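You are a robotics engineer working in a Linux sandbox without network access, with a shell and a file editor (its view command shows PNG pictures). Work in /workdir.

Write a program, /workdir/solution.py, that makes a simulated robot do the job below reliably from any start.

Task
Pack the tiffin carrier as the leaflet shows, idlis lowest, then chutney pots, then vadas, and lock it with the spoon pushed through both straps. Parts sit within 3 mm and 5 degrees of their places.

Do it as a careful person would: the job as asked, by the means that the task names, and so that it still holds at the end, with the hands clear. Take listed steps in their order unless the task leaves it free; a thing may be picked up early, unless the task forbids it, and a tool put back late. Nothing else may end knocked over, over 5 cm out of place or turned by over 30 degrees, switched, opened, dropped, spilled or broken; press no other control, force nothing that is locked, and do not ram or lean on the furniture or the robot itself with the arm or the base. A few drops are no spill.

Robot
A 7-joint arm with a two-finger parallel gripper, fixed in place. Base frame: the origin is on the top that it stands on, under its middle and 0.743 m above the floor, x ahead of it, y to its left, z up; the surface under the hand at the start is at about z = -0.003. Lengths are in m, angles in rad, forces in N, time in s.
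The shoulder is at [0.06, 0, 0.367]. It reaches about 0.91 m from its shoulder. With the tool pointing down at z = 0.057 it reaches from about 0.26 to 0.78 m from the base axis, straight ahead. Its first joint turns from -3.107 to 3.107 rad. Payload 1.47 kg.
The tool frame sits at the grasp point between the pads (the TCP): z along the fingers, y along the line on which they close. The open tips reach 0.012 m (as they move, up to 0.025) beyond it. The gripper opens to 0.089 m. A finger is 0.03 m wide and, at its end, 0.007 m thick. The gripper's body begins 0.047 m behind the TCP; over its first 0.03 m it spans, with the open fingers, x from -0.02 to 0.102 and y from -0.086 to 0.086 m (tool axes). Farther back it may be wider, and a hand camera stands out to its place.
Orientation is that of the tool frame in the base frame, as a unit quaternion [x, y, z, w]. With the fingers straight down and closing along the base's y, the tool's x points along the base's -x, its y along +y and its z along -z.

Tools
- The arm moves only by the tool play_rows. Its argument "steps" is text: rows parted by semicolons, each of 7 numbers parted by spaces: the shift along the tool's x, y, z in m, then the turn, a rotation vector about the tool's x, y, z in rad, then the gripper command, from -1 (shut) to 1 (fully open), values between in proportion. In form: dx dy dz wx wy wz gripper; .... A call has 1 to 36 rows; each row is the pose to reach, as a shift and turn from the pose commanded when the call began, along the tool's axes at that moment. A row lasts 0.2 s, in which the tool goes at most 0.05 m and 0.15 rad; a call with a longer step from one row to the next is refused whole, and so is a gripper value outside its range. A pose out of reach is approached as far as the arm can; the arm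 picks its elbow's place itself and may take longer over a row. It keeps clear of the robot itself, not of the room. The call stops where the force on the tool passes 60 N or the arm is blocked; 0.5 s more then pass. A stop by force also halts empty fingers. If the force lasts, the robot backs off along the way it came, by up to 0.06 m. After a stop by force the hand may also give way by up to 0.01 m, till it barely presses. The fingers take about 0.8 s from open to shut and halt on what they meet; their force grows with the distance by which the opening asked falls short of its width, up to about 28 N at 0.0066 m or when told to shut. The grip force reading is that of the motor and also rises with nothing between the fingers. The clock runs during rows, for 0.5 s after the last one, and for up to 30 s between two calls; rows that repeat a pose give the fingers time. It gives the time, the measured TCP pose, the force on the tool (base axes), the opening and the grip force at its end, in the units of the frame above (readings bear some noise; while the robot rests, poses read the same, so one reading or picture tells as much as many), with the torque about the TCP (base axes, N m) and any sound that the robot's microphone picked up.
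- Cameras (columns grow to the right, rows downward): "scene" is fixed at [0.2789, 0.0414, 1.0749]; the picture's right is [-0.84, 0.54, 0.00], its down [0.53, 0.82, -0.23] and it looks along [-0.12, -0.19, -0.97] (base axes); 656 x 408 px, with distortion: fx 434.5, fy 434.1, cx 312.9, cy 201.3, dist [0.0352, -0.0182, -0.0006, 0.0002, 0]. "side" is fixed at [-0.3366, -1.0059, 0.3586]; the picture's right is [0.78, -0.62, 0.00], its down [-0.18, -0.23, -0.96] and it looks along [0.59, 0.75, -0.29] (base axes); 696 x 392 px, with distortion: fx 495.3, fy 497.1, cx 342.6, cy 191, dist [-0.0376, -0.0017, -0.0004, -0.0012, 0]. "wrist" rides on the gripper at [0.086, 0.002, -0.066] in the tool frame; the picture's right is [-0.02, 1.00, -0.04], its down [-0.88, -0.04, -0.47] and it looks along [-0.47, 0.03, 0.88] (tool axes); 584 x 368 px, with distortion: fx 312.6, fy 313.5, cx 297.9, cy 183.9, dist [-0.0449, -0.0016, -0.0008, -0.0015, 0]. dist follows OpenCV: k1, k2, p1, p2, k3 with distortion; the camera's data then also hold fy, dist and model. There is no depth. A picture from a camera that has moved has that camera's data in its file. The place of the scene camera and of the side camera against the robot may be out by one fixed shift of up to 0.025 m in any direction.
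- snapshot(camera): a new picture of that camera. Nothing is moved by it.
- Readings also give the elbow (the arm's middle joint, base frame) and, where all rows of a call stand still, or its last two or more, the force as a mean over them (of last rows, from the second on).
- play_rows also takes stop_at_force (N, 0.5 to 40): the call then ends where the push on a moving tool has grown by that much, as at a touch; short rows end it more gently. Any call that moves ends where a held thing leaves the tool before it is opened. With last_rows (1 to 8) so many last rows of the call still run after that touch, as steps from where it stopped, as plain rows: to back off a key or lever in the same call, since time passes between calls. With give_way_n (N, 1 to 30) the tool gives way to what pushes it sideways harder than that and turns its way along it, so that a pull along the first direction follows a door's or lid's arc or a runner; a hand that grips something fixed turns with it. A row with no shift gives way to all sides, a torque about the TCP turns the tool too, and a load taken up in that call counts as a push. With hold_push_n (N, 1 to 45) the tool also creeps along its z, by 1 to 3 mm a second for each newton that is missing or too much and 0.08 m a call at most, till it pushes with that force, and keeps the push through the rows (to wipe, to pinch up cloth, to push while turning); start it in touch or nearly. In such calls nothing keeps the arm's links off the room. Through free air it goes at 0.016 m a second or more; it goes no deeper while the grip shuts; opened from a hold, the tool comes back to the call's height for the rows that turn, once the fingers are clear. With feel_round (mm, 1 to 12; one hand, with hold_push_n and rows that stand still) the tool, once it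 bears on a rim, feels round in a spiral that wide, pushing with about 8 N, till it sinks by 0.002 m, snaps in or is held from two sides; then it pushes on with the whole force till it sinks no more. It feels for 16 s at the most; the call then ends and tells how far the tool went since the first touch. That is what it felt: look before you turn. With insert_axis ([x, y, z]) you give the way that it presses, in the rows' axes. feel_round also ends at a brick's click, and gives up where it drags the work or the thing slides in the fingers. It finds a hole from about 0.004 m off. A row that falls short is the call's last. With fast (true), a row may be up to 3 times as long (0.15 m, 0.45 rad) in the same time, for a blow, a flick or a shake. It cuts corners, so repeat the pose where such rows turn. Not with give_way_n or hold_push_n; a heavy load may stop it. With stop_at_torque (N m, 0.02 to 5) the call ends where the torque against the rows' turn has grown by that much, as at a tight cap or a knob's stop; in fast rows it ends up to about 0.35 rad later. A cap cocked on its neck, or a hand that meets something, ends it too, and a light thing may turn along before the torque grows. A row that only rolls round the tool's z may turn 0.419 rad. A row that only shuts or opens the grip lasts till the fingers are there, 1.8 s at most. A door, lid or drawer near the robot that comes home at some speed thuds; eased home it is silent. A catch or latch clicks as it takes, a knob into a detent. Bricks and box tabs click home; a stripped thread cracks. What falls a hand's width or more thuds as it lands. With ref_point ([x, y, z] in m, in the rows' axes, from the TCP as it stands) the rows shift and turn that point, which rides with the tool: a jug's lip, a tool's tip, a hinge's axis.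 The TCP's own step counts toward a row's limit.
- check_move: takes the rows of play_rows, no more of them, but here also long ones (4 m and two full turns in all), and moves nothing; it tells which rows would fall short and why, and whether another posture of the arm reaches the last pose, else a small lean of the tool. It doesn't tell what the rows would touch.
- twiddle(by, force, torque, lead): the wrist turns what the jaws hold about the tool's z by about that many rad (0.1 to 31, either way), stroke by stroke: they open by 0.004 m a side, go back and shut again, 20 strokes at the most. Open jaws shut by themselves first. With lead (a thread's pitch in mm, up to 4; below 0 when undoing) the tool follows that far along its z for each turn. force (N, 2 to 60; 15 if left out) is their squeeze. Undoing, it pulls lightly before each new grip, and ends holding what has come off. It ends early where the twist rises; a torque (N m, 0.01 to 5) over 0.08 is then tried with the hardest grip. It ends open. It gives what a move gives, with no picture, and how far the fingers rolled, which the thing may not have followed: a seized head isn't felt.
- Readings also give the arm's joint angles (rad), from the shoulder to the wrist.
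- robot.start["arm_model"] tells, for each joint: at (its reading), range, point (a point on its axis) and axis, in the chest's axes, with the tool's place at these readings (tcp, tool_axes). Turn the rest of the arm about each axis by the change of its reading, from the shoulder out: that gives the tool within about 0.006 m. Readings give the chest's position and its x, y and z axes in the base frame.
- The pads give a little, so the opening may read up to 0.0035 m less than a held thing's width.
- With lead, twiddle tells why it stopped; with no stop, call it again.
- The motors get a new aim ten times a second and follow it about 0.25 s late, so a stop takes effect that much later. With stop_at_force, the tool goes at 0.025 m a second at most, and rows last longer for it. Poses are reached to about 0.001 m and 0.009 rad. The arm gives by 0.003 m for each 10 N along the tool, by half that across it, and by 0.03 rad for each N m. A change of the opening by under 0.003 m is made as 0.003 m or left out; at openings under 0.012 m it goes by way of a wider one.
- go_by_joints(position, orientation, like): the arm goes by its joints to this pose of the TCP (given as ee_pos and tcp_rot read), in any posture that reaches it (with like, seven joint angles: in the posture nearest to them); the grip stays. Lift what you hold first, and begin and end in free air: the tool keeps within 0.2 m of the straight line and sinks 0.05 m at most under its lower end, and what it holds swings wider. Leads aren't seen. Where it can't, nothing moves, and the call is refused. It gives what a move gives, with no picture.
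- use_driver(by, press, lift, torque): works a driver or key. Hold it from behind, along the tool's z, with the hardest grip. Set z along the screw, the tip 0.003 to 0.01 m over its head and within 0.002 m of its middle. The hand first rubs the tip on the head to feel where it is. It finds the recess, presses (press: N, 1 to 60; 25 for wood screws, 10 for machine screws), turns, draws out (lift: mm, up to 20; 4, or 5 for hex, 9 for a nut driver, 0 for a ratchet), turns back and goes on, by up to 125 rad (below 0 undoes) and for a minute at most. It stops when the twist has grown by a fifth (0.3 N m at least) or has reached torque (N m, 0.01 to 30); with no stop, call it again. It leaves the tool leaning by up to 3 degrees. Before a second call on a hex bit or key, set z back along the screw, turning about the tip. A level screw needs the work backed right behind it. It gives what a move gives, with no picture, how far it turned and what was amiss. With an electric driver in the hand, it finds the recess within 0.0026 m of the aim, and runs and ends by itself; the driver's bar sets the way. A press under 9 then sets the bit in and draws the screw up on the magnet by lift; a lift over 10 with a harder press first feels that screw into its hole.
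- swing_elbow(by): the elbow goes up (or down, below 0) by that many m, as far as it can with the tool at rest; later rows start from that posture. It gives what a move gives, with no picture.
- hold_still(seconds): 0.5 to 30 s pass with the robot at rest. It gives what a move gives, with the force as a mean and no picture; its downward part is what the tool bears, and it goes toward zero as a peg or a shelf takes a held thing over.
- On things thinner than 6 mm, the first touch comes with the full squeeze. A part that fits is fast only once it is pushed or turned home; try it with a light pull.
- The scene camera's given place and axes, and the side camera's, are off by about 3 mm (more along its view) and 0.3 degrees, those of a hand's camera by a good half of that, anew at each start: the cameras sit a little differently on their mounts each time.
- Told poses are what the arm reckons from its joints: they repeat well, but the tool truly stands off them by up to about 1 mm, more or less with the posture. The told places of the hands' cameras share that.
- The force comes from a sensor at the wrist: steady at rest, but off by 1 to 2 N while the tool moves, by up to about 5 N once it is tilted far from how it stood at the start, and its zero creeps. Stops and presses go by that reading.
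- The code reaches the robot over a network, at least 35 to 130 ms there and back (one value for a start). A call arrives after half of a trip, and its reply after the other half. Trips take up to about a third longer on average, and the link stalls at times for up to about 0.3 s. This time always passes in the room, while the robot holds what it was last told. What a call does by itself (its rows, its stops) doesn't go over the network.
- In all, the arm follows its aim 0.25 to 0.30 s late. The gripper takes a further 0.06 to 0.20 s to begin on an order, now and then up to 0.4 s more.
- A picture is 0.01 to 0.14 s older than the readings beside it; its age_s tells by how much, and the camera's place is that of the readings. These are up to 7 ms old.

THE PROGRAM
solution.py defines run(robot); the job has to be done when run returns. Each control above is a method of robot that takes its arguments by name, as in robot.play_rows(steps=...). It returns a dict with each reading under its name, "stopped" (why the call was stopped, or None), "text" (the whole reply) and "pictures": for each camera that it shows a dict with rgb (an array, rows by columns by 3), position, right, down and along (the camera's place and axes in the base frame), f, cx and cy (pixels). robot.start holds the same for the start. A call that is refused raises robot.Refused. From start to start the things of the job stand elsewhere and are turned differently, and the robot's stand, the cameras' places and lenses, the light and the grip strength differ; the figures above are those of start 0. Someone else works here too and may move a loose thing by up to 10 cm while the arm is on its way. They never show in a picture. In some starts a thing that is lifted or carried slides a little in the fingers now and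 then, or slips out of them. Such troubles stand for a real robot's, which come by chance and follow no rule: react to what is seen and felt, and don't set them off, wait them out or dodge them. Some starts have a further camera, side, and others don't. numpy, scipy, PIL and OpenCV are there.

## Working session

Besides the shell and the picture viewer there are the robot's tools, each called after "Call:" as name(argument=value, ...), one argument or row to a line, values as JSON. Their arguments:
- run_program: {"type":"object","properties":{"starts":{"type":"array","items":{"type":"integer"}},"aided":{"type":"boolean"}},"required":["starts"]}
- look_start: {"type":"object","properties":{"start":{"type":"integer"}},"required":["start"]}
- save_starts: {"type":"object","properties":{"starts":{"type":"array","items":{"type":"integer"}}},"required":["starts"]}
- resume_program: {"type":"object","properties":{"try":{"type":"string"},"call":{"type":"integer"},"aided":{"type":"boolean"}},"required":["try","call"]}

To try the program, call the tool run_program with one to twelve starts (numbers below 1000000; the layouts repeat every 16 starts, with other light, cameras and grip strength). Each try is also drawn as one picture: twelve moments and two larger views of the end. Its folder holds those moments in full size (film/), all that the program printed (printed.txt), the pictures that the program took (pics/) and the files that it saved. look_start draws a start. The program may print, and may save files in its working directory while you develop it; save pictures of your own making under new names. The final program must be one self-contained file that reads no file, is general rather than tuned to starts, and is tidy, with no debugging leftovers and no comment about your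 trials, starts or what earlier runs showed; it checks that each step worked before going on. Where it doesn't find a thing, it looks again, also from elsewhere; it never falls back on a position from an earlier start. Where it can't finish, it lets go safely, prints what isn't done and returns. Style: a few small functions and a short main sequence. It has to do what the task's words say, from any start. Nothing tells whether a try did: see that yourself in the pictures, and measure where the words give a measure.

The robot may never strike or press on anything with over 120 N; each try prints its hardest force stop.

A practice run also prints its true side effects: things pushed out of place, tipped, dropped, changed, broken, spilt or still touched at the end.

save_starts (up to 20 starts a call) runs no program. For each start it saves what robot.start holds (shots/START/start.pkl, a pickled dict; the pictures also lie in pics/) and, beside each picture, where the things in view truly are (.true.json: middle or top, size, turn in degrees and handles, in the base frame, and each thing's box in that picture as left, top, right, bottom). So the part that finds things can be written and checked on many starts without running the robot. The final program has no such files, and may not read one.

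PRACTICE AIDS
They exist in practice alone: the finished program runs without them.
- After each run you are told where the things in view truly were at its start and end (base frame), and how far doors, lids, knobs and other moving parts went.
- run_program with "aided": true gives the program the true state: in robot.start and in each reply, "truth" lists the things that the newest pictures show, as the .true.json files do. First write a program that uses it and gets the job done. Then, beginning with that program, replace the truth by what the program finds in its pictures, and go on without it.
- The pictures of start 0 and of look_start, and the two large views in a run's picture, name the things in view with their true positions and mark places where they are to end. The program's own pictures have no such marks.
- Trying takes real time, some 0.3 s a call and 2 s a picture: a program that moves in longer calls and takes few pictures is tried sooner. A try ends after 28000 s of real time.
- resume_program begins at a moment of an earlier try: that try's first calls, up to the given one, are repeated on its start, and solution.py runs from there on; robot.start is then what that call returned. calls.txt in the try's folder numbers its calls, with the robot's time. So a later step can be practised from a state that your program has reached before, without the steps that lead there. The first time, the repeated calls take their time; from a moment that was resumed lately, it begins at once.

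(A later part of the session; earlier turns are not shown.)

```bash
cd /workdir; cat src/task.py
```

```text
Grasp = namedtuple("Grasp", "ahead side height lean width turns flaw", defaults=[0])
Plan = namedtuple("Plan", "cost thing grasp pick_turn spare put_turn drop")
LAYERS = (("idli", 33, (45, 135, 225, 315)), ("pot", 31, (30, 150, 270)), ("vada", 31, (30, 150, 270)))
STRAP_TOP, LOCKED, DRAWN = 175, np.array([103, 0, 148]), 160
TIP, STEM = np.array([-189, 0, 13]), np.array([-85, 0, 13])
TOPS = {"tin": 6, "idli": 20, "pot": 30, "vada": 20, "lid": 28, "handle": 49, "spoon": 11, "frame": 4}
NEAR_ENOUGH = {"tin": 1.4, "lid": 1.6, "handle": 3}
SOFT = {"idli": 42, "vada": 47.8}  # greatest widths
BITE = 6.3  # how far the fingertips reach past the widest part of soft food
SPARES = (0.014, 0.007, 0.0035)
ACROSS = np.add.outer((90, 270), (0, -12, 12, -24, 24)).ravel()
SWIVELS, SKEWS = np.array([0, -23, 23]), np.arange(-8, 8.1, 0.5)
JIGGLE = np.vstack([np.zeros((2, 3)), 1.5 * unit([0, 180, 90, 270]), 2.6 * unit([45, 225, 135, 315, 0, 180, 90, 270])])
PROBES = 2.5 * np.array([[0, 0, 0], [0, 1, 0], [0, -1, 0], [0, 0, -1], [0, 0, 1]])
SEATS = {  # the height over its seat to which a part is lowered, that under which it counts as in, the push it may meet
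    "tin": (2, 3.2, 0.7), "lid": (-1, 1, 20), "handle": (1, 6, 20)}


def steps():
    """What goes where in the frame, in the leaflet's order."""
    for level, (food, radius, angles) in enumerate(LAYERS):
        yield "tin", (4 + 40 * level) * UP
        for angle in angles:
            yield food, radius * unit(angle) + (10 + 40 * level) * UP
    yield from (("lid", 124 * UP), ("handle", 152 * UP), ("spoon", LOCKED))


def grasps(kind, scale):
    """Ways to hold a thing: the fingertips' place from its foot, the lean, its width, the hand's turns against it."""
    turns = np.arange(0, 360, 5.0 if kind in FOOD else 10.0)
    for lean in (-14, -6, 0, 6, 12, 20, 28) if kind in FOOD else (-15, 0, 12, 22, 33):
        rise, slope, _ = unit(lean) * MM
        if kind == "tin":
            ahead = -(12.5 * MM + 7.5 * abs(slope)) * slope / rise
            yield from (Grasp(ahead, side * scale, 46 * scale - 0.025, lean, 4 * scale, turns) for side in (59, -59))
        elif kind == "lid":
            yield Grasp(-6 * slope, 0, 13 * scale + 14 * abs(slope), lean, 32 * scale, turns)
        elif kind == "handle":
            yield Grasp(-14 * slope, 0, 42 * scale - 0.014, lean, 14 * scale, (0, 180))
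        elif kind == "spoon":
            for depth, end in itertools.product((13, 9, 5), (0, 180)):
                yield Grasp(-depth * slope, 0, 14 * scale - depth * rise, lean, 34 * scale, (end,), 2 * (13 - depth))
        elif kind == "pot":
            yield from (Grasp(ahead * MM, 0, 14 * scale + 6 * abs(slope), lean, 46 * scale, turns) for ahead in (-6, 0, 6))
        else:
            for shift in (-10, -5, 0, 5, 10):
                ahead, height = shift * rise - BITE * slope, 10 * scale - BITE * rise - shift * slope
                if height > 12.5 * abs(slope) + 0.5 * MM:
                    yield Grasp(ahead, 0, height, lean, SOFT[kind] * scale, turns, (150 * ahead) ** 2)


def grasp_pose(p, grasp, yaw):
    pose = Pose(p + grasp.ahead * unit(yaw) + grasp.side * unit(yaw + 90) + grasp.height * UP, yaw, grasp.lean)
    return shifted(pose, -tip_depth(grasp.width) * tool_axes(pose)[:, 2])


def alike(a, b):
    return np.linalg.norm(a.p - b.p) < 0.03 and abs(wrap(a.yaw - b.yaw)) < 20 and abs(a.lean - b.lean) < 10


class Packer:
    def __init__(self, robot):
        self.arm = Arm(robot)
        self.bench = Bench(self.arm)
        self.held, self.grasp, self.hold, self.origin = None, None, None, None
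        self.tried, self.failed, self.places = None, [], {}
        self.last_thing = None  #DBG

    def cost(self, pose, boxes, points, room):
        """Grows as the fingers or the hand lack room, with the arm's strain, and near poses that failed."""
        gaps = clearances(pose, boxes, points)
        lack = np.maximum([1 - gaps[:5].min() / room, 1 - gaps[5:].min() / 0.006], 0)
        return 10 * lack @ lack + self.arm.strain(pose) + 8 * sum(alike(pose, other) for other in self.failed)

    def best_turn(self, places, yaw, grasp, spare, points, room):
        """The cost of the turn that suits the hand best at all these places, and that turn."""
        boxes = hand_boxes(grasp.width + spare, grasp.width)
        return min((max(self.cost(grasp_pose(p, grasp, yaw + by), boxes, points, room) for p in places), by)
                   for by in grasp.turns)

    def best_way(self, thing, ways, spare=0):
        """The cost, the turn and the way, among these ways to meet a thing, that suit the hand best."""
        points = self.bench.obstacles(thing.p, thing)
        scored = [(*self.best_turn([thing.p], thing.yaw, grasp, spare, points, 3 * MM), grasp) for grasp in ways]
        return min(scored, key=lambda s: s[0] + abs(s[2].lean - ways[0].lean) / 4)

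    def best_pose(self, thing, ways):
        _, by, grasp = self.best_way(thing, ways)
        log('   pose c%.1f' % _, by, np.array(grasp[:5]))  #DBG
        self.tried = grasp_pose(thing.p, grasp, thing.yaw + by)
        return self.tried

    def plan(self, things, place):
        """Which of these like things to take, and how; food at the edge of reach goes first, while the tin has room."""
        bench, kind, puts = self.bench, things[0].kind, []
        way = np.array([bench.target(kind, place + back * unit(0)) for back in ((0, 80, DRAWN) if kind == "spoon" else (0,))])
        points = np.vstack([bench.obstacles(p, things[0]) for p in way])
        for grasp in grasps(kind, bench.scale):
            for drop in (0, 0.006, 0.01, 0.013, 0.0155, 0.018) if kind in SOFT else (0,):
                cost, put_turn = self.best_turn(way + drop * UP, bench.frame.yaw, grasp, 0.004, points, 2 * MM)
                puts.append((cost + 400 * drop + abs(grasp.lean) / 10 + grasp.flaw, grasp, put_turn, drop))
                if cost < 2:
                    break
        best, farthest = Plan(np.inf, *[None] * 6), max(things, key=lambda thing: span(thing.p - self.arm.shoulder))
        for thing in [farthest] if kind in FOOD and span(farthest.p - self.arm.shoulder) > 0.72 else things:
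            points = bench.obstacles(thing.p, thing)
            for (put_cost, grasp, put_turn, drop), spare in itertools.product(sorted(puts, key=lambda p: p[0]), SPARES):
                if put_cost + 300 * (0.014 - spare) < best.cost:
                    cost, pick_turn = self.best_turn([thing.p], thing.yaw, grasp, spare, points, 3 * MM)
                    plan = Plan(cost + put_cost + 300 * (0.014 - spare), thing, grasp, pick_turn, spare, put_turn, drop)
                    best = min(best, plan, key=lambda p: p.cost)
        return best

    def spoon_turn(self, turns):
        """Which of these turns of the frame suits the spoon's way best; a half turn is no more than a change of sides."""
        frame, axes, costs = self.bench.frame, self.bench.frame.axes, {}
        for by in turns:
            frame.axes = turn(by) @ axes
            costs[by] = self.plan(self.bench.perches(*self.bench.all("spoon")), LOCKED).cost + 15 * bool(by % 180)
        frame.axes = axes
        log('sides', {by: round(float(cost), 1) for by, cost in costs.items()})  #DBG
        return min(costs, key=costs.get)

    def choose_side(self):
        """Decides from which side the spoon will go in; the frame's x axis then points there."""
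        frame = self.bench.frame
        if self.spoon_turn(np.r_[SWIVELS, SWIVELS + 180]) > 90:
            frame.axes = turn(frame.yaw + 180)
        self.bench.carrier.put(frame.p, frame.axes)
        self.bench.packed.append(frame)

    def make_room(self):
        """Turns the carrier a little by its handle, where the spoon has no room before the strap."""
        arm, carrier, start = self.arm, self.bench.carrier, self.arm.pose
        by = self.spoon_turn(SWIVELS)
        with contextlib.suppress(OutOfReach):
            for spin in (by / 2, by + np.sign(by), by) if by else ():
                arm.move(Pose(carrier.p + turn(spin) @ (start.p - carrier.p), start.yaw + spin, start.lean))
        carrier.put(carrier.p, turn(arm.pose.yaw - start.yaw) @ carrier.axes)

    def squeeze_gently(self, width):
        """Shuts the fingers just far enough to hold soft food; small changes go by way of a wider opening."""
        arm, opening = self.arm, width - 0.3 * MM
        while opening > width - 5 * MM:
            arm.grip(opening)
            felt = arm.squeeze()
            log('   squeeze %.1f %.2f' % ((opening - width) / MM, felt))  #DBG
            if felt > 0.4:
                return
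            arm.grip(opening + 4 * MM)
            opening -= (0.25 if felt > 0.16 else 0.5) * MM
        raise Lost("nothing is between the fingers")

    def approach(self, thing, plan):
        """Brings the open fingers round the thing, and looks at it on the way."""
        arm, bench, views = self.arm, self.bench, []
        self.tried = pose = grasp_pose(thing.p, plan.grasp, thing.yaw + plan.pick_turn)
        arm.grip(plan.grasp.width + plan.spare)
        arm.travel(shifted(pose, 0.1 * UP), pose)
        for height, step, least in ((0.03, 0.005, 0.95), (0, 0.003, 0.75)):
            views.append(bench.look())
            if not bench.track(thing, views, square(0.012), least * (0.7 if thing.kind == "spoon" else 1)):
                raise Lost(f"the {thing.kind} is not where it was")
            pose = grasp_pose(thing.p, plan.grasp, thing.yaw + plan.pick_turn)
            arm.move(at_height(pose, arm.p[2]))
            if arm.move(shifted(pose, height * UP), step, stop_at_force=3) and arm.p[2] > pose.p[2] + 2.5 * MM:
                raise Trouble(f"something is in the way of the {thing.kind}")

    def pick(self, thing, plan):
        arm, bench = self.arm, self.bench
        self.approach(thing, plan)
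        if thing.kind in SOFT:
            self.squeeze_gently(plan.grasp.width)
        else:
            arm.grip(0.0)
        if not arm.holding() or abs(arm.gap - plan.grasp.width) > 0.006:
            raise Lost(f"the {thing.kind} is not between the fingers")
        self.grasp = plan.grasp
        self.centre(thing)
        if thing.kind == "spoon":
            bench.track(thing, [bench.look()], square(0.005), 0.4, SKEWS)
        self.note_hold(thing)
        self.lift(thing)

    def centre(self, thing):
        """The fingers draw a thing to their middle; a tin's wall also lines up along the pads."""
        p, yaw, _ = self.arm.pose
        off = p - grasp_pose(thing.p + self.grasp.height * thing.axes[:, 2], self.grasp, yaw).p
        thing.p = thing.p + turn(yaw) @ (off @ turn(yaw) * [thing.kind == "tin", 1, 0])

    def lift(self, thing):
        """Lifts a thing; where it reaches under the plate of the robot's stand, draws it out first."""
        arm, points = self.arm, self.bench.place(thing, SHAPES[thing.kind].body)
        way, by = unit(heading(off_plate(thing.p))), np.zeros(3)
        while span(off_plate(points + by)).min() < (0.012 if thing.kind == "spoon" else MM):
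            by = by + 0.003 * way
        self.origin, arm.keep_off = shifted(arm.pose, by), 0.38 if thing.kind == "spoon" else 0.28
        if by.any():
            arm.move(shifted(arm.pose, 0.012 * UP), 0.004)
            arm.move(shifted(arm.pose, by), 0.006)
        arm.move(shifted(self.origin, (0.02 if thing.kind == "spoon" else 0.06) * UP), 0.01)

    def note_hold(self, thing):
        self.held, self.hold = thing, ((thing.p - self.arm.p) @ self.arm.axes, self.arm.axes.T @ thing.axes)
        self.arm.carrying = True

    def carried(self):
        """The held thing, where the hand now has it."""
        self.held.put(self.arm.p + self.arm.axes @ self.hold[0], self.arm.axes @ self.hold[1])
        return self.held

    def check_hold(self, view):
        """Makes sure that the thing is still held, and measures it anew if it has plainly slid."""
        arm, bench, thing = self.arm, self.bench, self.carried()
        if not arm.holding():
            raise Lost(f"the {thing.kind} slipped out of the fingers")
        score, height = bench.match(thing, [view], square(0.7 * MM, 0.35 * MM)).max(), thing.p[2]
        swings = range(-12, 13, 3), (arm.p + 0.015 * arm.axes[:, 2], arm.axes[:, 1])
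        turns = () if thing.kind in FOOD else (SKEWS,) if thing.kind == "spoon" else swings
        if bench.track(thing, [view], square(0.002, MM, np.arange(-14, 2) * MM), 0.5, *turns):
            if thing.kind == "tin":
                self.centre(thing)
            if thing.p[2] < height - 2.5 * MM or score < 0.6 * thing.score:
                log('SLID %.2f' % score, true_of(thing))  #DBG
                self.note_hold(thing)
        self.carried()

    def aim(self, place, spin=0):
        """The pose of the hand that brings the held thing level to its place."""
        thing, pose = self.carried(), self.arm.pose
        spin = spin if thing.kind in ROUND else wrap(self.bench.frame.yaw - thing.yaw, 180)
        pose = Pose(self.bench.target(thing.kind, place), pose.yaw + spin,
                    pose.lean - np.degrees(thing.axes[:, 2] @ unit(pose.yaw)))
        return shifted(pose, -tool_axes(pose) @ self.hold[0])

    def look_down(self, thing):
        """A picture from straight above a thing, with its length across the picture; from higher up with a full hand."""
        height, leans = (0.34, (0, 10)) if self.held else (0.26, (18, 8, 26))
        self.arm.travel(self.best_pose(thing, [Grasp(0.055, 0, height + self.bench.table - thing.p[2], lean, OPEN, ACROSS)
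                                               for lean in leans]))
        view = self.bench.look()
        if self.held:
            self.carried()
        return view

    def overlook(self):
        """Looks down on the carrier, and follows it."""
        for _ in range(3):
            view = self.look_down(self.bench.frame)
            if self.bench.track_carrier([view]):
                return view
            self.bench.find_carrier()
        raise Trouble("the carrier is not to be seen")

    def bring(self, place, plan, height):
        """Carries the held thing to a height over its place, and looks at both."""
        arm, bench, kind = self.arm, self.bench, self.held.kind
        for seen in (False, True):
            self.tried = grasp_pose(bench.target(kind, place), plan.grasp, bench.frame.yaw + plan.put_turn)
            back = DRAWN * bench.scale * bench.frame.axes[:, 0] * (kind == "spoon")
            arm.travel(*[shifted(self.tried, by) for by in (height * UP, height * UP + back, back, 0)])
            view = bench.look()
            self.check_hold(view)
            if bench.carrier_shows(view) or seen:
                return
            self.overlook()

    def lower(self, place, spin=0):
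        """Lowers the held part toward its seat till it bears; returns how far above the seat it ends."""
        arm, low = self.arm, SEATS[self.held.kind][0]
        goal = self.aim(place + low * UP, spin)
        arm.move(at_height(arm.pose, max(arm.p[2] + 0.005, goal.p[2] + 0.009)), 0.004)
        arm.move(at_height(goal, arm.p[2]), 0.004)
        if arm.p[2] < goal.p[2] + 0.03 or not arm.move(shifted(goal, 0.01 * UP), 0.004, stop_at_force=3):
            arm.move(goal, 0.0012, stop_at_force=3 if low > 0 else 5)
        return (arm.p[2] - goal.p[2]) / MM + low

    def seat(self, place):
        """Sets the held part on the one below; where it catches, tries round about, then where it sank deepest."""
        arm, bench, kind, stops = self.arm, self.bench, self.held.kind, []
        spots = place + JIGGLE + sum(bench.local(bench.frame, tin.p) * FLAT for tin in bench.top_tin() if kind in ROUND) * 0.7
        free, (_, high, push) = arm.rest()[2], SEATS[kind]
        for k, spot in enumerate([*spots, *spots]):
            stops.append(self.lower(spot, 5 * (kind == "lid" and 0 < k < 5)))
            log('seat %.1f' % stops[-1], np.round(arm.rest() - free * UP, 1))  #DBG
            if stops[-1] < high and arm.rest()[2] - free < push or k >= len(spots) and stops[-1] < min(*stops, 8) + 1:
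                return
            if k == 0:
                arm.move(shifted(arm.pose, 0.015 * UP), 0.005)
                self.check_hold(bench.look())
        raise Trouble(f"the {kind} does not seat")

    def put(self, place, plan):
        arm = self.arm
        over = (STRAP_TOP - place[2]) * self.bench.scale
        self.bring(place, plan, over + 0.03)
        goal = self.aim(place)
        arm.move(shifted(goal, (over + 0.012) * UP), 0.005)
        if self.held.kind in FOOD:
            goal = shifted(goal, (plan.drop + 0.5 * MM) * UP)
            if arm.ease(shifted(goal, 0.02 * UP), 2.5, 0.005) > 0.003:
                raise Trouble(f"the {self.held.kind} does not go in")
            arm.move(goal, 0.0015, stop_at_force=1.5)
            self.bench.look(); log('LOW %.1f' % ((arm.p - goal.p)[2] / MM), true_of(self.carried()))  #DBG
        else:
            self.seat(place)
        if self.held.kind == "handle":
            self.make_room()
        self.let_go()

    def amend_hold(self, bowl, tip):
        """Notes that the two ends of the held spoon are off by so much, in its own axes."""
        spoon, bend = self.carried(), Rotation.from_rotvec(np.cross(unit(0), tip - bowl) / TIP[0])
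        spoon.put(self.bench.place(spoon, bowl), spoon.axes @ bend.as_matrix())
        self.note_hold(spoon)

    def level_spoon(self, place):
        """Feels the near strap's top with the spoon's tip, to learn how far the tip droops; tells whether it did."""
        arm, bench = self.arm, self.bench
        for _ in range(4):
            arm.move(self.aim(place + [146, 0, 75]), 0.01, stop_at_force=3)
            free = arm.torque()
            arm.move(self.aim(place + [146, 0, 24]), 0.005, stop_at_force=3)
            arm.sink(0.03, lambda: (arm.torque() - free) @ bench.frame.axes[:, 1] > 0.05)
            droop = bench.local(bench.frame, bench.place(self.carried(), TIP))[2] - STRAP_TOP - 1.5
            log('DROOP %.1f' % droop)  #DBG
            self.amend_hold(np.zeros(3), -droop * UP)
            if abs(droop) < 4:
                break
        for back in (146, DRAWN):
            arm.move(self.aim(place + [back, 0, 24]), 0.005)
        return abs(droop) < 4

    def push_through(self, place):
        """Pushes the spoon in by steps: gives way where its stem bears, and feels round where its tip keeps catching."""
        arm, back, caught, probes = self.arm, DRAWN, np.inf, list(np.diff(PROBES, axis=0))
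        arm.move(self.aim(place + [back, 0, 0]), 0.005, stop_at_force=3)
        free = np.array([arm.rest(), arm.torque()])
        for _ in range(80):
            back -= 4
            stopped = arm.move(self.aim(place + [back, 0, 0]), 0.001, stop_at_force=1.3)
            force, torque = ([arm.rest(), arm.torque()] - free) @ self.bench.frame.axes
            log('PUSH', back, np.round(force, 1), np.round(torque, 2), 'STOP' * stopped)  #DBG
            if stopped or min(force[0], -torque[1] / SENSOR) > 1:
                again, caught, back = caught - back < 9, back, back + 8
                arm.move(self.aim(place + [back, 0, 0]), 0.002)
                if again and not probes:
                    break
                self.amend_hold(np.zeros(3), probes.pop(0) if again else np.zeros(3))
            elif back:
                push = force * [0, 1, 1] + 25 * np.cross(unit(0), torque)
                off = -np.sign(push) * (abs(push) > 1.1)
                self.amend_hold(1.2 * off, 0.6 * off * (back > 130))
            else:
                return True
        return False

    def thread(self, place, plan):
        """Pushes the spoon through both straps; where it does not go, draws it back and measures anew."""
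        for _ in range(2):
            self.bring(place, plan, 0.075)
            if self.level_spoon(place) and self.push_through(place):
                return self.let_go()
            for height in (0, 75):
                self.arm.move(self.aim(place + [DRAWN, 0, height]), 0.005)
            self.overlook()
        raise Trouble("the spoon does not go through the straps")

    def let_go(self):
        arm, narrow = self.arm, not self.held or self.carried().kind in FOOD
        self.held, arm.carrying, arm.keep_off = None, False, 0.28
        arm.grip(min(arm.gap + (0.0045 if narrow else 0.012), OPEN))
        arm.rest()
        if narrow and self.last_thing: self.bench.look(); log('FELL', true_of(self.last_thing))  #DBG
        self.rise()

    def rise(self):
        arm = self.arm
        arm.move(shifted(arm.pose, 0.03 * UP), 0.01)
        arm.climb(max(CLEAR_Z, arm.p[2] + 0.03))
        arm.grip(OPEN)

    def inspect(self, things):
        """Looks into the carrier; returns how far each of the things is from its place."""
        bench, views = self.bench, [self.overlook()]
        for thing in things:
            thing.put(thing.p * FLAT + bench.target(thing.kind, self.places[thing]) * UP, turn(thing.yaw))
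            if thing.kind == "spoon":
                thing.p = thing.p - 1.5 * MM * UP
                views.append(self.look_down(thing))
            if not bench.track(thing, views, square(0.012), 0.5 if thing.kind == "spoon" else 0.7) and thing not in bench.packed:
                raise Lost(f"the {thing.kind} is not where it was put")
            if thing.kind == "idli":
                bench.fit_crease(thing, views[0])
            result(bench, thing, self.places[thing], thing.p - bench.target(thing.kind, self.places[thing]))  #DBG
        return [thing.p - bench.target(thing.kind, self.places[thing]) for thing in things]

    def touch_top(self, thing):
        """Sets the fingertips lightly on a thing; returns how far above its seen top that is, and the free force."""
        arm, scale = self.arm, self.bench.scale
        gap, turns = 18 * scale * (thing.kind == "idli"), np.arange(0, 360, 10.0)
        pose = self.best_pose(thing, [Grasp(ahead * MM, 0, TOPS[thing.kind] * scale + abs(lean) / 4700, lean, gap, turns)
                                      for lean in (0, -6, 6, -12, 12, 20) for ahead in (0, -5, 5)])
        arm.grip(gap)
        arm.travel(at_height(pose, CLEAR_Z), pose)
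        if arm.ease(shifted(pose, 0.012 * UP), 2, 0.005) < 0.003:
            free = arm.rest()[2]
            early = arm.move(shifted(pose, 0.004 * UP), 0.001, stop_at_force=1.5)
            if early or arm.sink(0.011, lambda: arm.rest()[2] - free > 1.1):
                return arm.p[2] - pose.p[2], free
        raise Trouble(f"the fingers miss the {thing.kind}")

    def nudge(self, thing, by):
        """Slides a thing along by its top."""
        log('NUDGE', thing.kind, np.round(by / MM, 1))  #DBG
        try:
            self.arm.drag(by, self.touch_top(thing)[1])
            thing.p = thing.p + by / 2
        except Trouble as trouble:
            log('NUDGEFAIL', trouble)  #DBG
            self.failed.append(self.tried)
        self.rise()

    def gauge(self):
        """Touches the frame's floor, so that the arm's heights agree with those seen."""
        for _ in range(3):
            was, high = self.bench.frame.p, np.inf
            with contextlib.suppress(Trouble):
                high, _ = self.touch_top(self.bench.frame)
            self.rise()
            self.overlook()
            log('GAUGE %.1f' % (high / MM), true_of(self.bench.frame))  #DBG
            if abs(high) < 0.005 and span(self.bench.frame.p - was) < 0.02:
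                self.arm.offset = -high * UP
                return

    def correct(self, thing):
        """Checks the thing's place, and slides it and the food beside it to where they belong."""
        layer = [other for other in self.bench.packed if other.kind == thing.kind and other.kind in FOOD] + [thing]
        for left in range(2 + 2 * len(layer), -1, -1):
            off, worst = max(zip(self.inspect(layer), layer), key=lambda pair: span(pair[0]))
            if span(off) < NEAR_ENOUGH.get(thing.kind, 1.5) * MM or not left:
                break
            self.nudge(worst, -off * FLAT)
        if span(off) > 3 * MM:
            print(f"Not done: the {worst.kind} sits {span(off) / MM:.0f} mm from its place")

    def set_down(self):
        """Brings back what is still held, or as near as the arm gets, and clears the hand."""
        arm = self.arm
        for by in np.arange(0, 0.1, 0.02) if self.held else ():
            easy = (arm.shoulder + 0.45 * unit(arm.bearing(self.origin.p)) - self.origin.p) * FLAT
            goal = shifted(self.origin, by * unit(heading(easy)))
            with contextlib.suppress(Lost, OutOfReach):
                if arm.holding():
                    arm.travel(shifted(goal, 0.05 * UP), goal)
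                    arm.move(goal, 0.002, stop_at_force=2)
                break
        self.let_go()

    def slide_out(self, plan, place):
        """Slides food out of the tray's corner, if the fingers lack room there; tells whether it did."""
        thing, was = plan.thing, plan.thing.p
        by = 0.01 * unit(heading(self.bench.tray_near(was)[0] - was))
        thing.p = was + by
        better, thing.p = plan.cost > 8 and self.plan([thing], place).cost < plan.cost - 8, was
        if better:
            self.nudge(thing, by)
            self.bench.track(thing, [self.look_down(thing)], square(0.012), 0.8)
        return better

    def stem_ways(self, spoon, perch):
        """Ways to take the spoon by its stem to a perch, with a turn over the tray's middle: cost, grasp and poses."""
        bench, stem = self.bench, self.bench.place(spoon, STEM)
        points = np.vstack([bench.obstacles(bench.place(thing, STEM), spoon) for thing in (spoon, perch)])
        for lean, end, depth in itertools.product((0, -15, 12, 22, 33), (0, 180), (10, 4)):
            height = max(stem[2] - depth * MM, bench.ground(stem)) + abs(lean) / 4700 - spoon.p[2]
            grasp = Grasp(STEM[0] * bench.scale * unit(end)[0], 0, height, lean, 9 * bench.scale, (end,), (10 - depth) / 3)
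            a, b = (grasp_pose(thing.p, grasp, thing.yaw + end) for thing in (spoon, perch))
            over = bench.tray_near(stem)[0] + (max(a.p[2], b.p[2]) + 0.02) * UP
            way = [a, *[Pose(over, a.yaw + k * wrap(b.yaw - a.yaw), lean) for k in (0, 0.5, 1)], at_height(b, over[2]), b]
            cost = max(self.cost(pose, hand_boxes(grasp.width + SPARES[1], grasp.width), points, 3 * MM) for pose in way)
            yield 0.7 * cost + grasp.flaw + abs(lean) / 10 + sum(np.diff([self.arm.twist(pose) / 70 for pose in way]) ** 2), grasp, way

    def lay_out(self, plan, place):
        """Lays the spoon across a rim of the tray, if its bowl can be held better there; tells whether it did."""
        arm, bench, spoon, ways = self.arm, self.bench, plan.thing, []
        for perch in bench.perches(spoon):
            cost, grasp, way = min(self.stem_ways(spoon, perch), key=lambda way: way[0])
            ways.append((cost + self.plan([perch], place).cost, grasp, way, perch))
            log('   perch %.1f %.1f' % (cost, ways[-1][0]), perch, grasp.lean, grasp.turns)  #DBG
        cost, grasp, way, perch = min(ways, key=lambda way: way[0])
        if cost > plan.cost - 3:
            return False
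        self.pick(spoon, Plan(cost, spoon, grasp, *grasp.turns, SPARES[1], None, 0))
        if span(arm.p - way[1].p) > 0.15:
            arm.travel(*way[1:])
        for self.tried in way[1:-1]:
            arm.move(self.tried, 0.012)
        arm.move(way[-1], 0.002, stop_at_force=2)
        self.let_go()
        spoon.put(perch.p, perch.axes)
        return True

    def pack(self, kind, place):
        """Brings one thing of this kind to its place; after trouble, finds it again and goes on from there."""
        bench, off = self.bench, np.inf
        self.failed, choice = [], [thing for thing in bench.all(kind) if thing not in bench.packed]
        for _ in range(8):
            plan = self.plan(choice, place)
            thing, self.places[plan.thing] = plan.thing, place
            self.last_thing = thing; save_state(self)  #DBG
            log('PLAN', thing, 'c%.1f' % plan.cost, np.array(plan.grasp[:5]), np.array(plan[3:]))  #DBG
            try:
                if off > 0.008:
                    if kind in FOOD and self.slide_out(plan, place) or kind == "spoon" and self.lay_out(plan, place):
                        continue
                    self.pick(thing, plan)
                    (self.thread if kind == "spoon" else self.put)(place, plan)
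                self.correct(thing)
                return bench.packed.append(thing)
            except Trouble as trouble:
                print(f"Starting over with the {kind}: {trouble}")
                log('TROUBLE', trouble)  #DBG
                self.failed += [] if isinstance(trouble, Lost) else [self.tried]
                here = self.arm.p
                self.set_down()
                bench.find_again(thing, here, bench.target(kind, place))
            off = np.linalg.norm(thing.p - bench.target(kind, place))
            if span(thing.p - bench.frame.p) < 0.07:
                choice = [thing]
        raise Trouble(f"the {kind} does not get into place")


def run(robot):
    packer, todo = Packer(robot), list(steps())
    todo = todo[:LIMIT]  #DBG
    try:
        packer.bench.survey()
        report(packer.bench)  #DBG
        packer.choose_side()
        packer.gauge()
        while todo:
            packer.pack(*todo[0])
            todo.pop(0)
        packer.rise()
    except (Trouble, robot.Refused) as trouble:
        log('GAVEUP', traceback.format_exc())  #DBG
        print(f"Stopped, as {trouble}. Not packed: " + ", ".join(kind for kind, _ in todo))
        with contextlib.suppress(Trouble, robot.Refused):
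            packer.set_down()
```

```bash
cd /workdir; ./sp 050; ./fin 050
```

```text
102: P0.4 d0.5 [-0.2 0.7]
108: 
112: P26.7 ! P19.7 P0.1 d0.4 X20(-0.3) [0.6 -1.]
113: P40.3 P3.4 ~ d4.9 d-0.3 [-2.7 -0.4] [0.6 0.8]
114: P26.4 P0.1 d0.2 [-0.4 -2.5] [-0.5 1.1]
116: P27.4 P0.3 ~ d-3.6 148y+2 [3. 2.2] [-0.6 0.5]
117: P19.8 d9.3 d-0.3 72z+3 X68(0.4) X68(0.4) X72(0.4) 76z+1 X72(0.5) X76(0.7) X80(0.2) ! P23.9 P9.7 ~ d-1.5 [-1.4 -1.8] [0. -0.7]
118: P0.4 d-1.5 40y+1 [1.9 -0.1] [0.7 0.5]
119: P27.9 P2.7 ~ d-4.4 d0.0 [3.1 0.6] [-1.6 0.4] [-0.1 0.3]
120: P5.2 d-0.8 X128(0.3) [-0.8 2.3] [0.2 1.2]
121: P64.6 P4.2 d-3.3 [0.5 0.7]
125: P12.3 P0.2 ! P8.2 P0.2 d0.6 X16(-0.0) [-0.1 5.4] [-1. 0.7]
102: t2.0 i2.3 i1.0 i1.0 i1.3 t2.1 p3.9 p2.1 p2.1 t2.0 v4.0 v2.7 v3.0 l1.4 h0.3
108: t1.5 i1.4 i45.6 i- i44.2 t38.3 p- p- p- t- v- v- v- l- h-
112: t1.6 i2.3 i2.0 i2.1 i1.2 t1.5 p1.1 p1.4 p1.0 t1.4 v1.1 v1.5 v1.2 l1.1 h1.1
113: t1.2 i1.3 i2.4 i1.0 i1.0 t0.0 p1.9 p1.4 p1.4 t0.3 v0.8 v0.5 v1.5 l0.1 h1.4
114: t1.2 i0.1 i1.1 i0.1 i0.9 t1.0 p0.6 p0.5 p1.0 t1.0 v0.6 v1.1 v0.9 l0.1 h1.4
116: t1.0 i0.6 i0.6 i0.6 i0.6 t0.5 p0.5 p0.7 p0.9 t1.0 v1.0 v0.9 v0.7 l0.4 h1.4
117: t1.0 i1.3 i1.0 i1.7 i1.7 t0.5 p1.0 p0.7 p0.6 t1.0 v1.2 v1.4 v1.3 l1.1 h1.5
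118: t1.0 i1.0 i0.8 i1.8 i0.4 t1.1 p0.5 p0.6 p0.2 t1.0 v0.7 v1.2 v1.1 l1.0 h1.4
119: t1.4 i1.7 i1.0 i1.0 i1.3 t1.1 p1.9 p2.1 p1.5 t1.3 v0.8 v1.2 v1.0 l1.3 h1.2
120: t0.2 i1.6 i0.5 i0.7 i0.9 t1.0 p1.3 p1.2 p0.6 t1.0 v2.3 v0.3 v1.4 l1.0 h0.4
121: t1.0 i0.6 i0.8 i0.9 i0.7 t1.4 p1.2 p1.6 p1.6 t1.4 v1.2 v1.1 v0.6 l1.6 h1.4
125: t1.5 i2.0 i1.6 i1.5 i1.8 t1.5 p1.0 p0.5 p1.0 t1.2 v1.7 v2.0 v1.8 l1.2 h1.1
```

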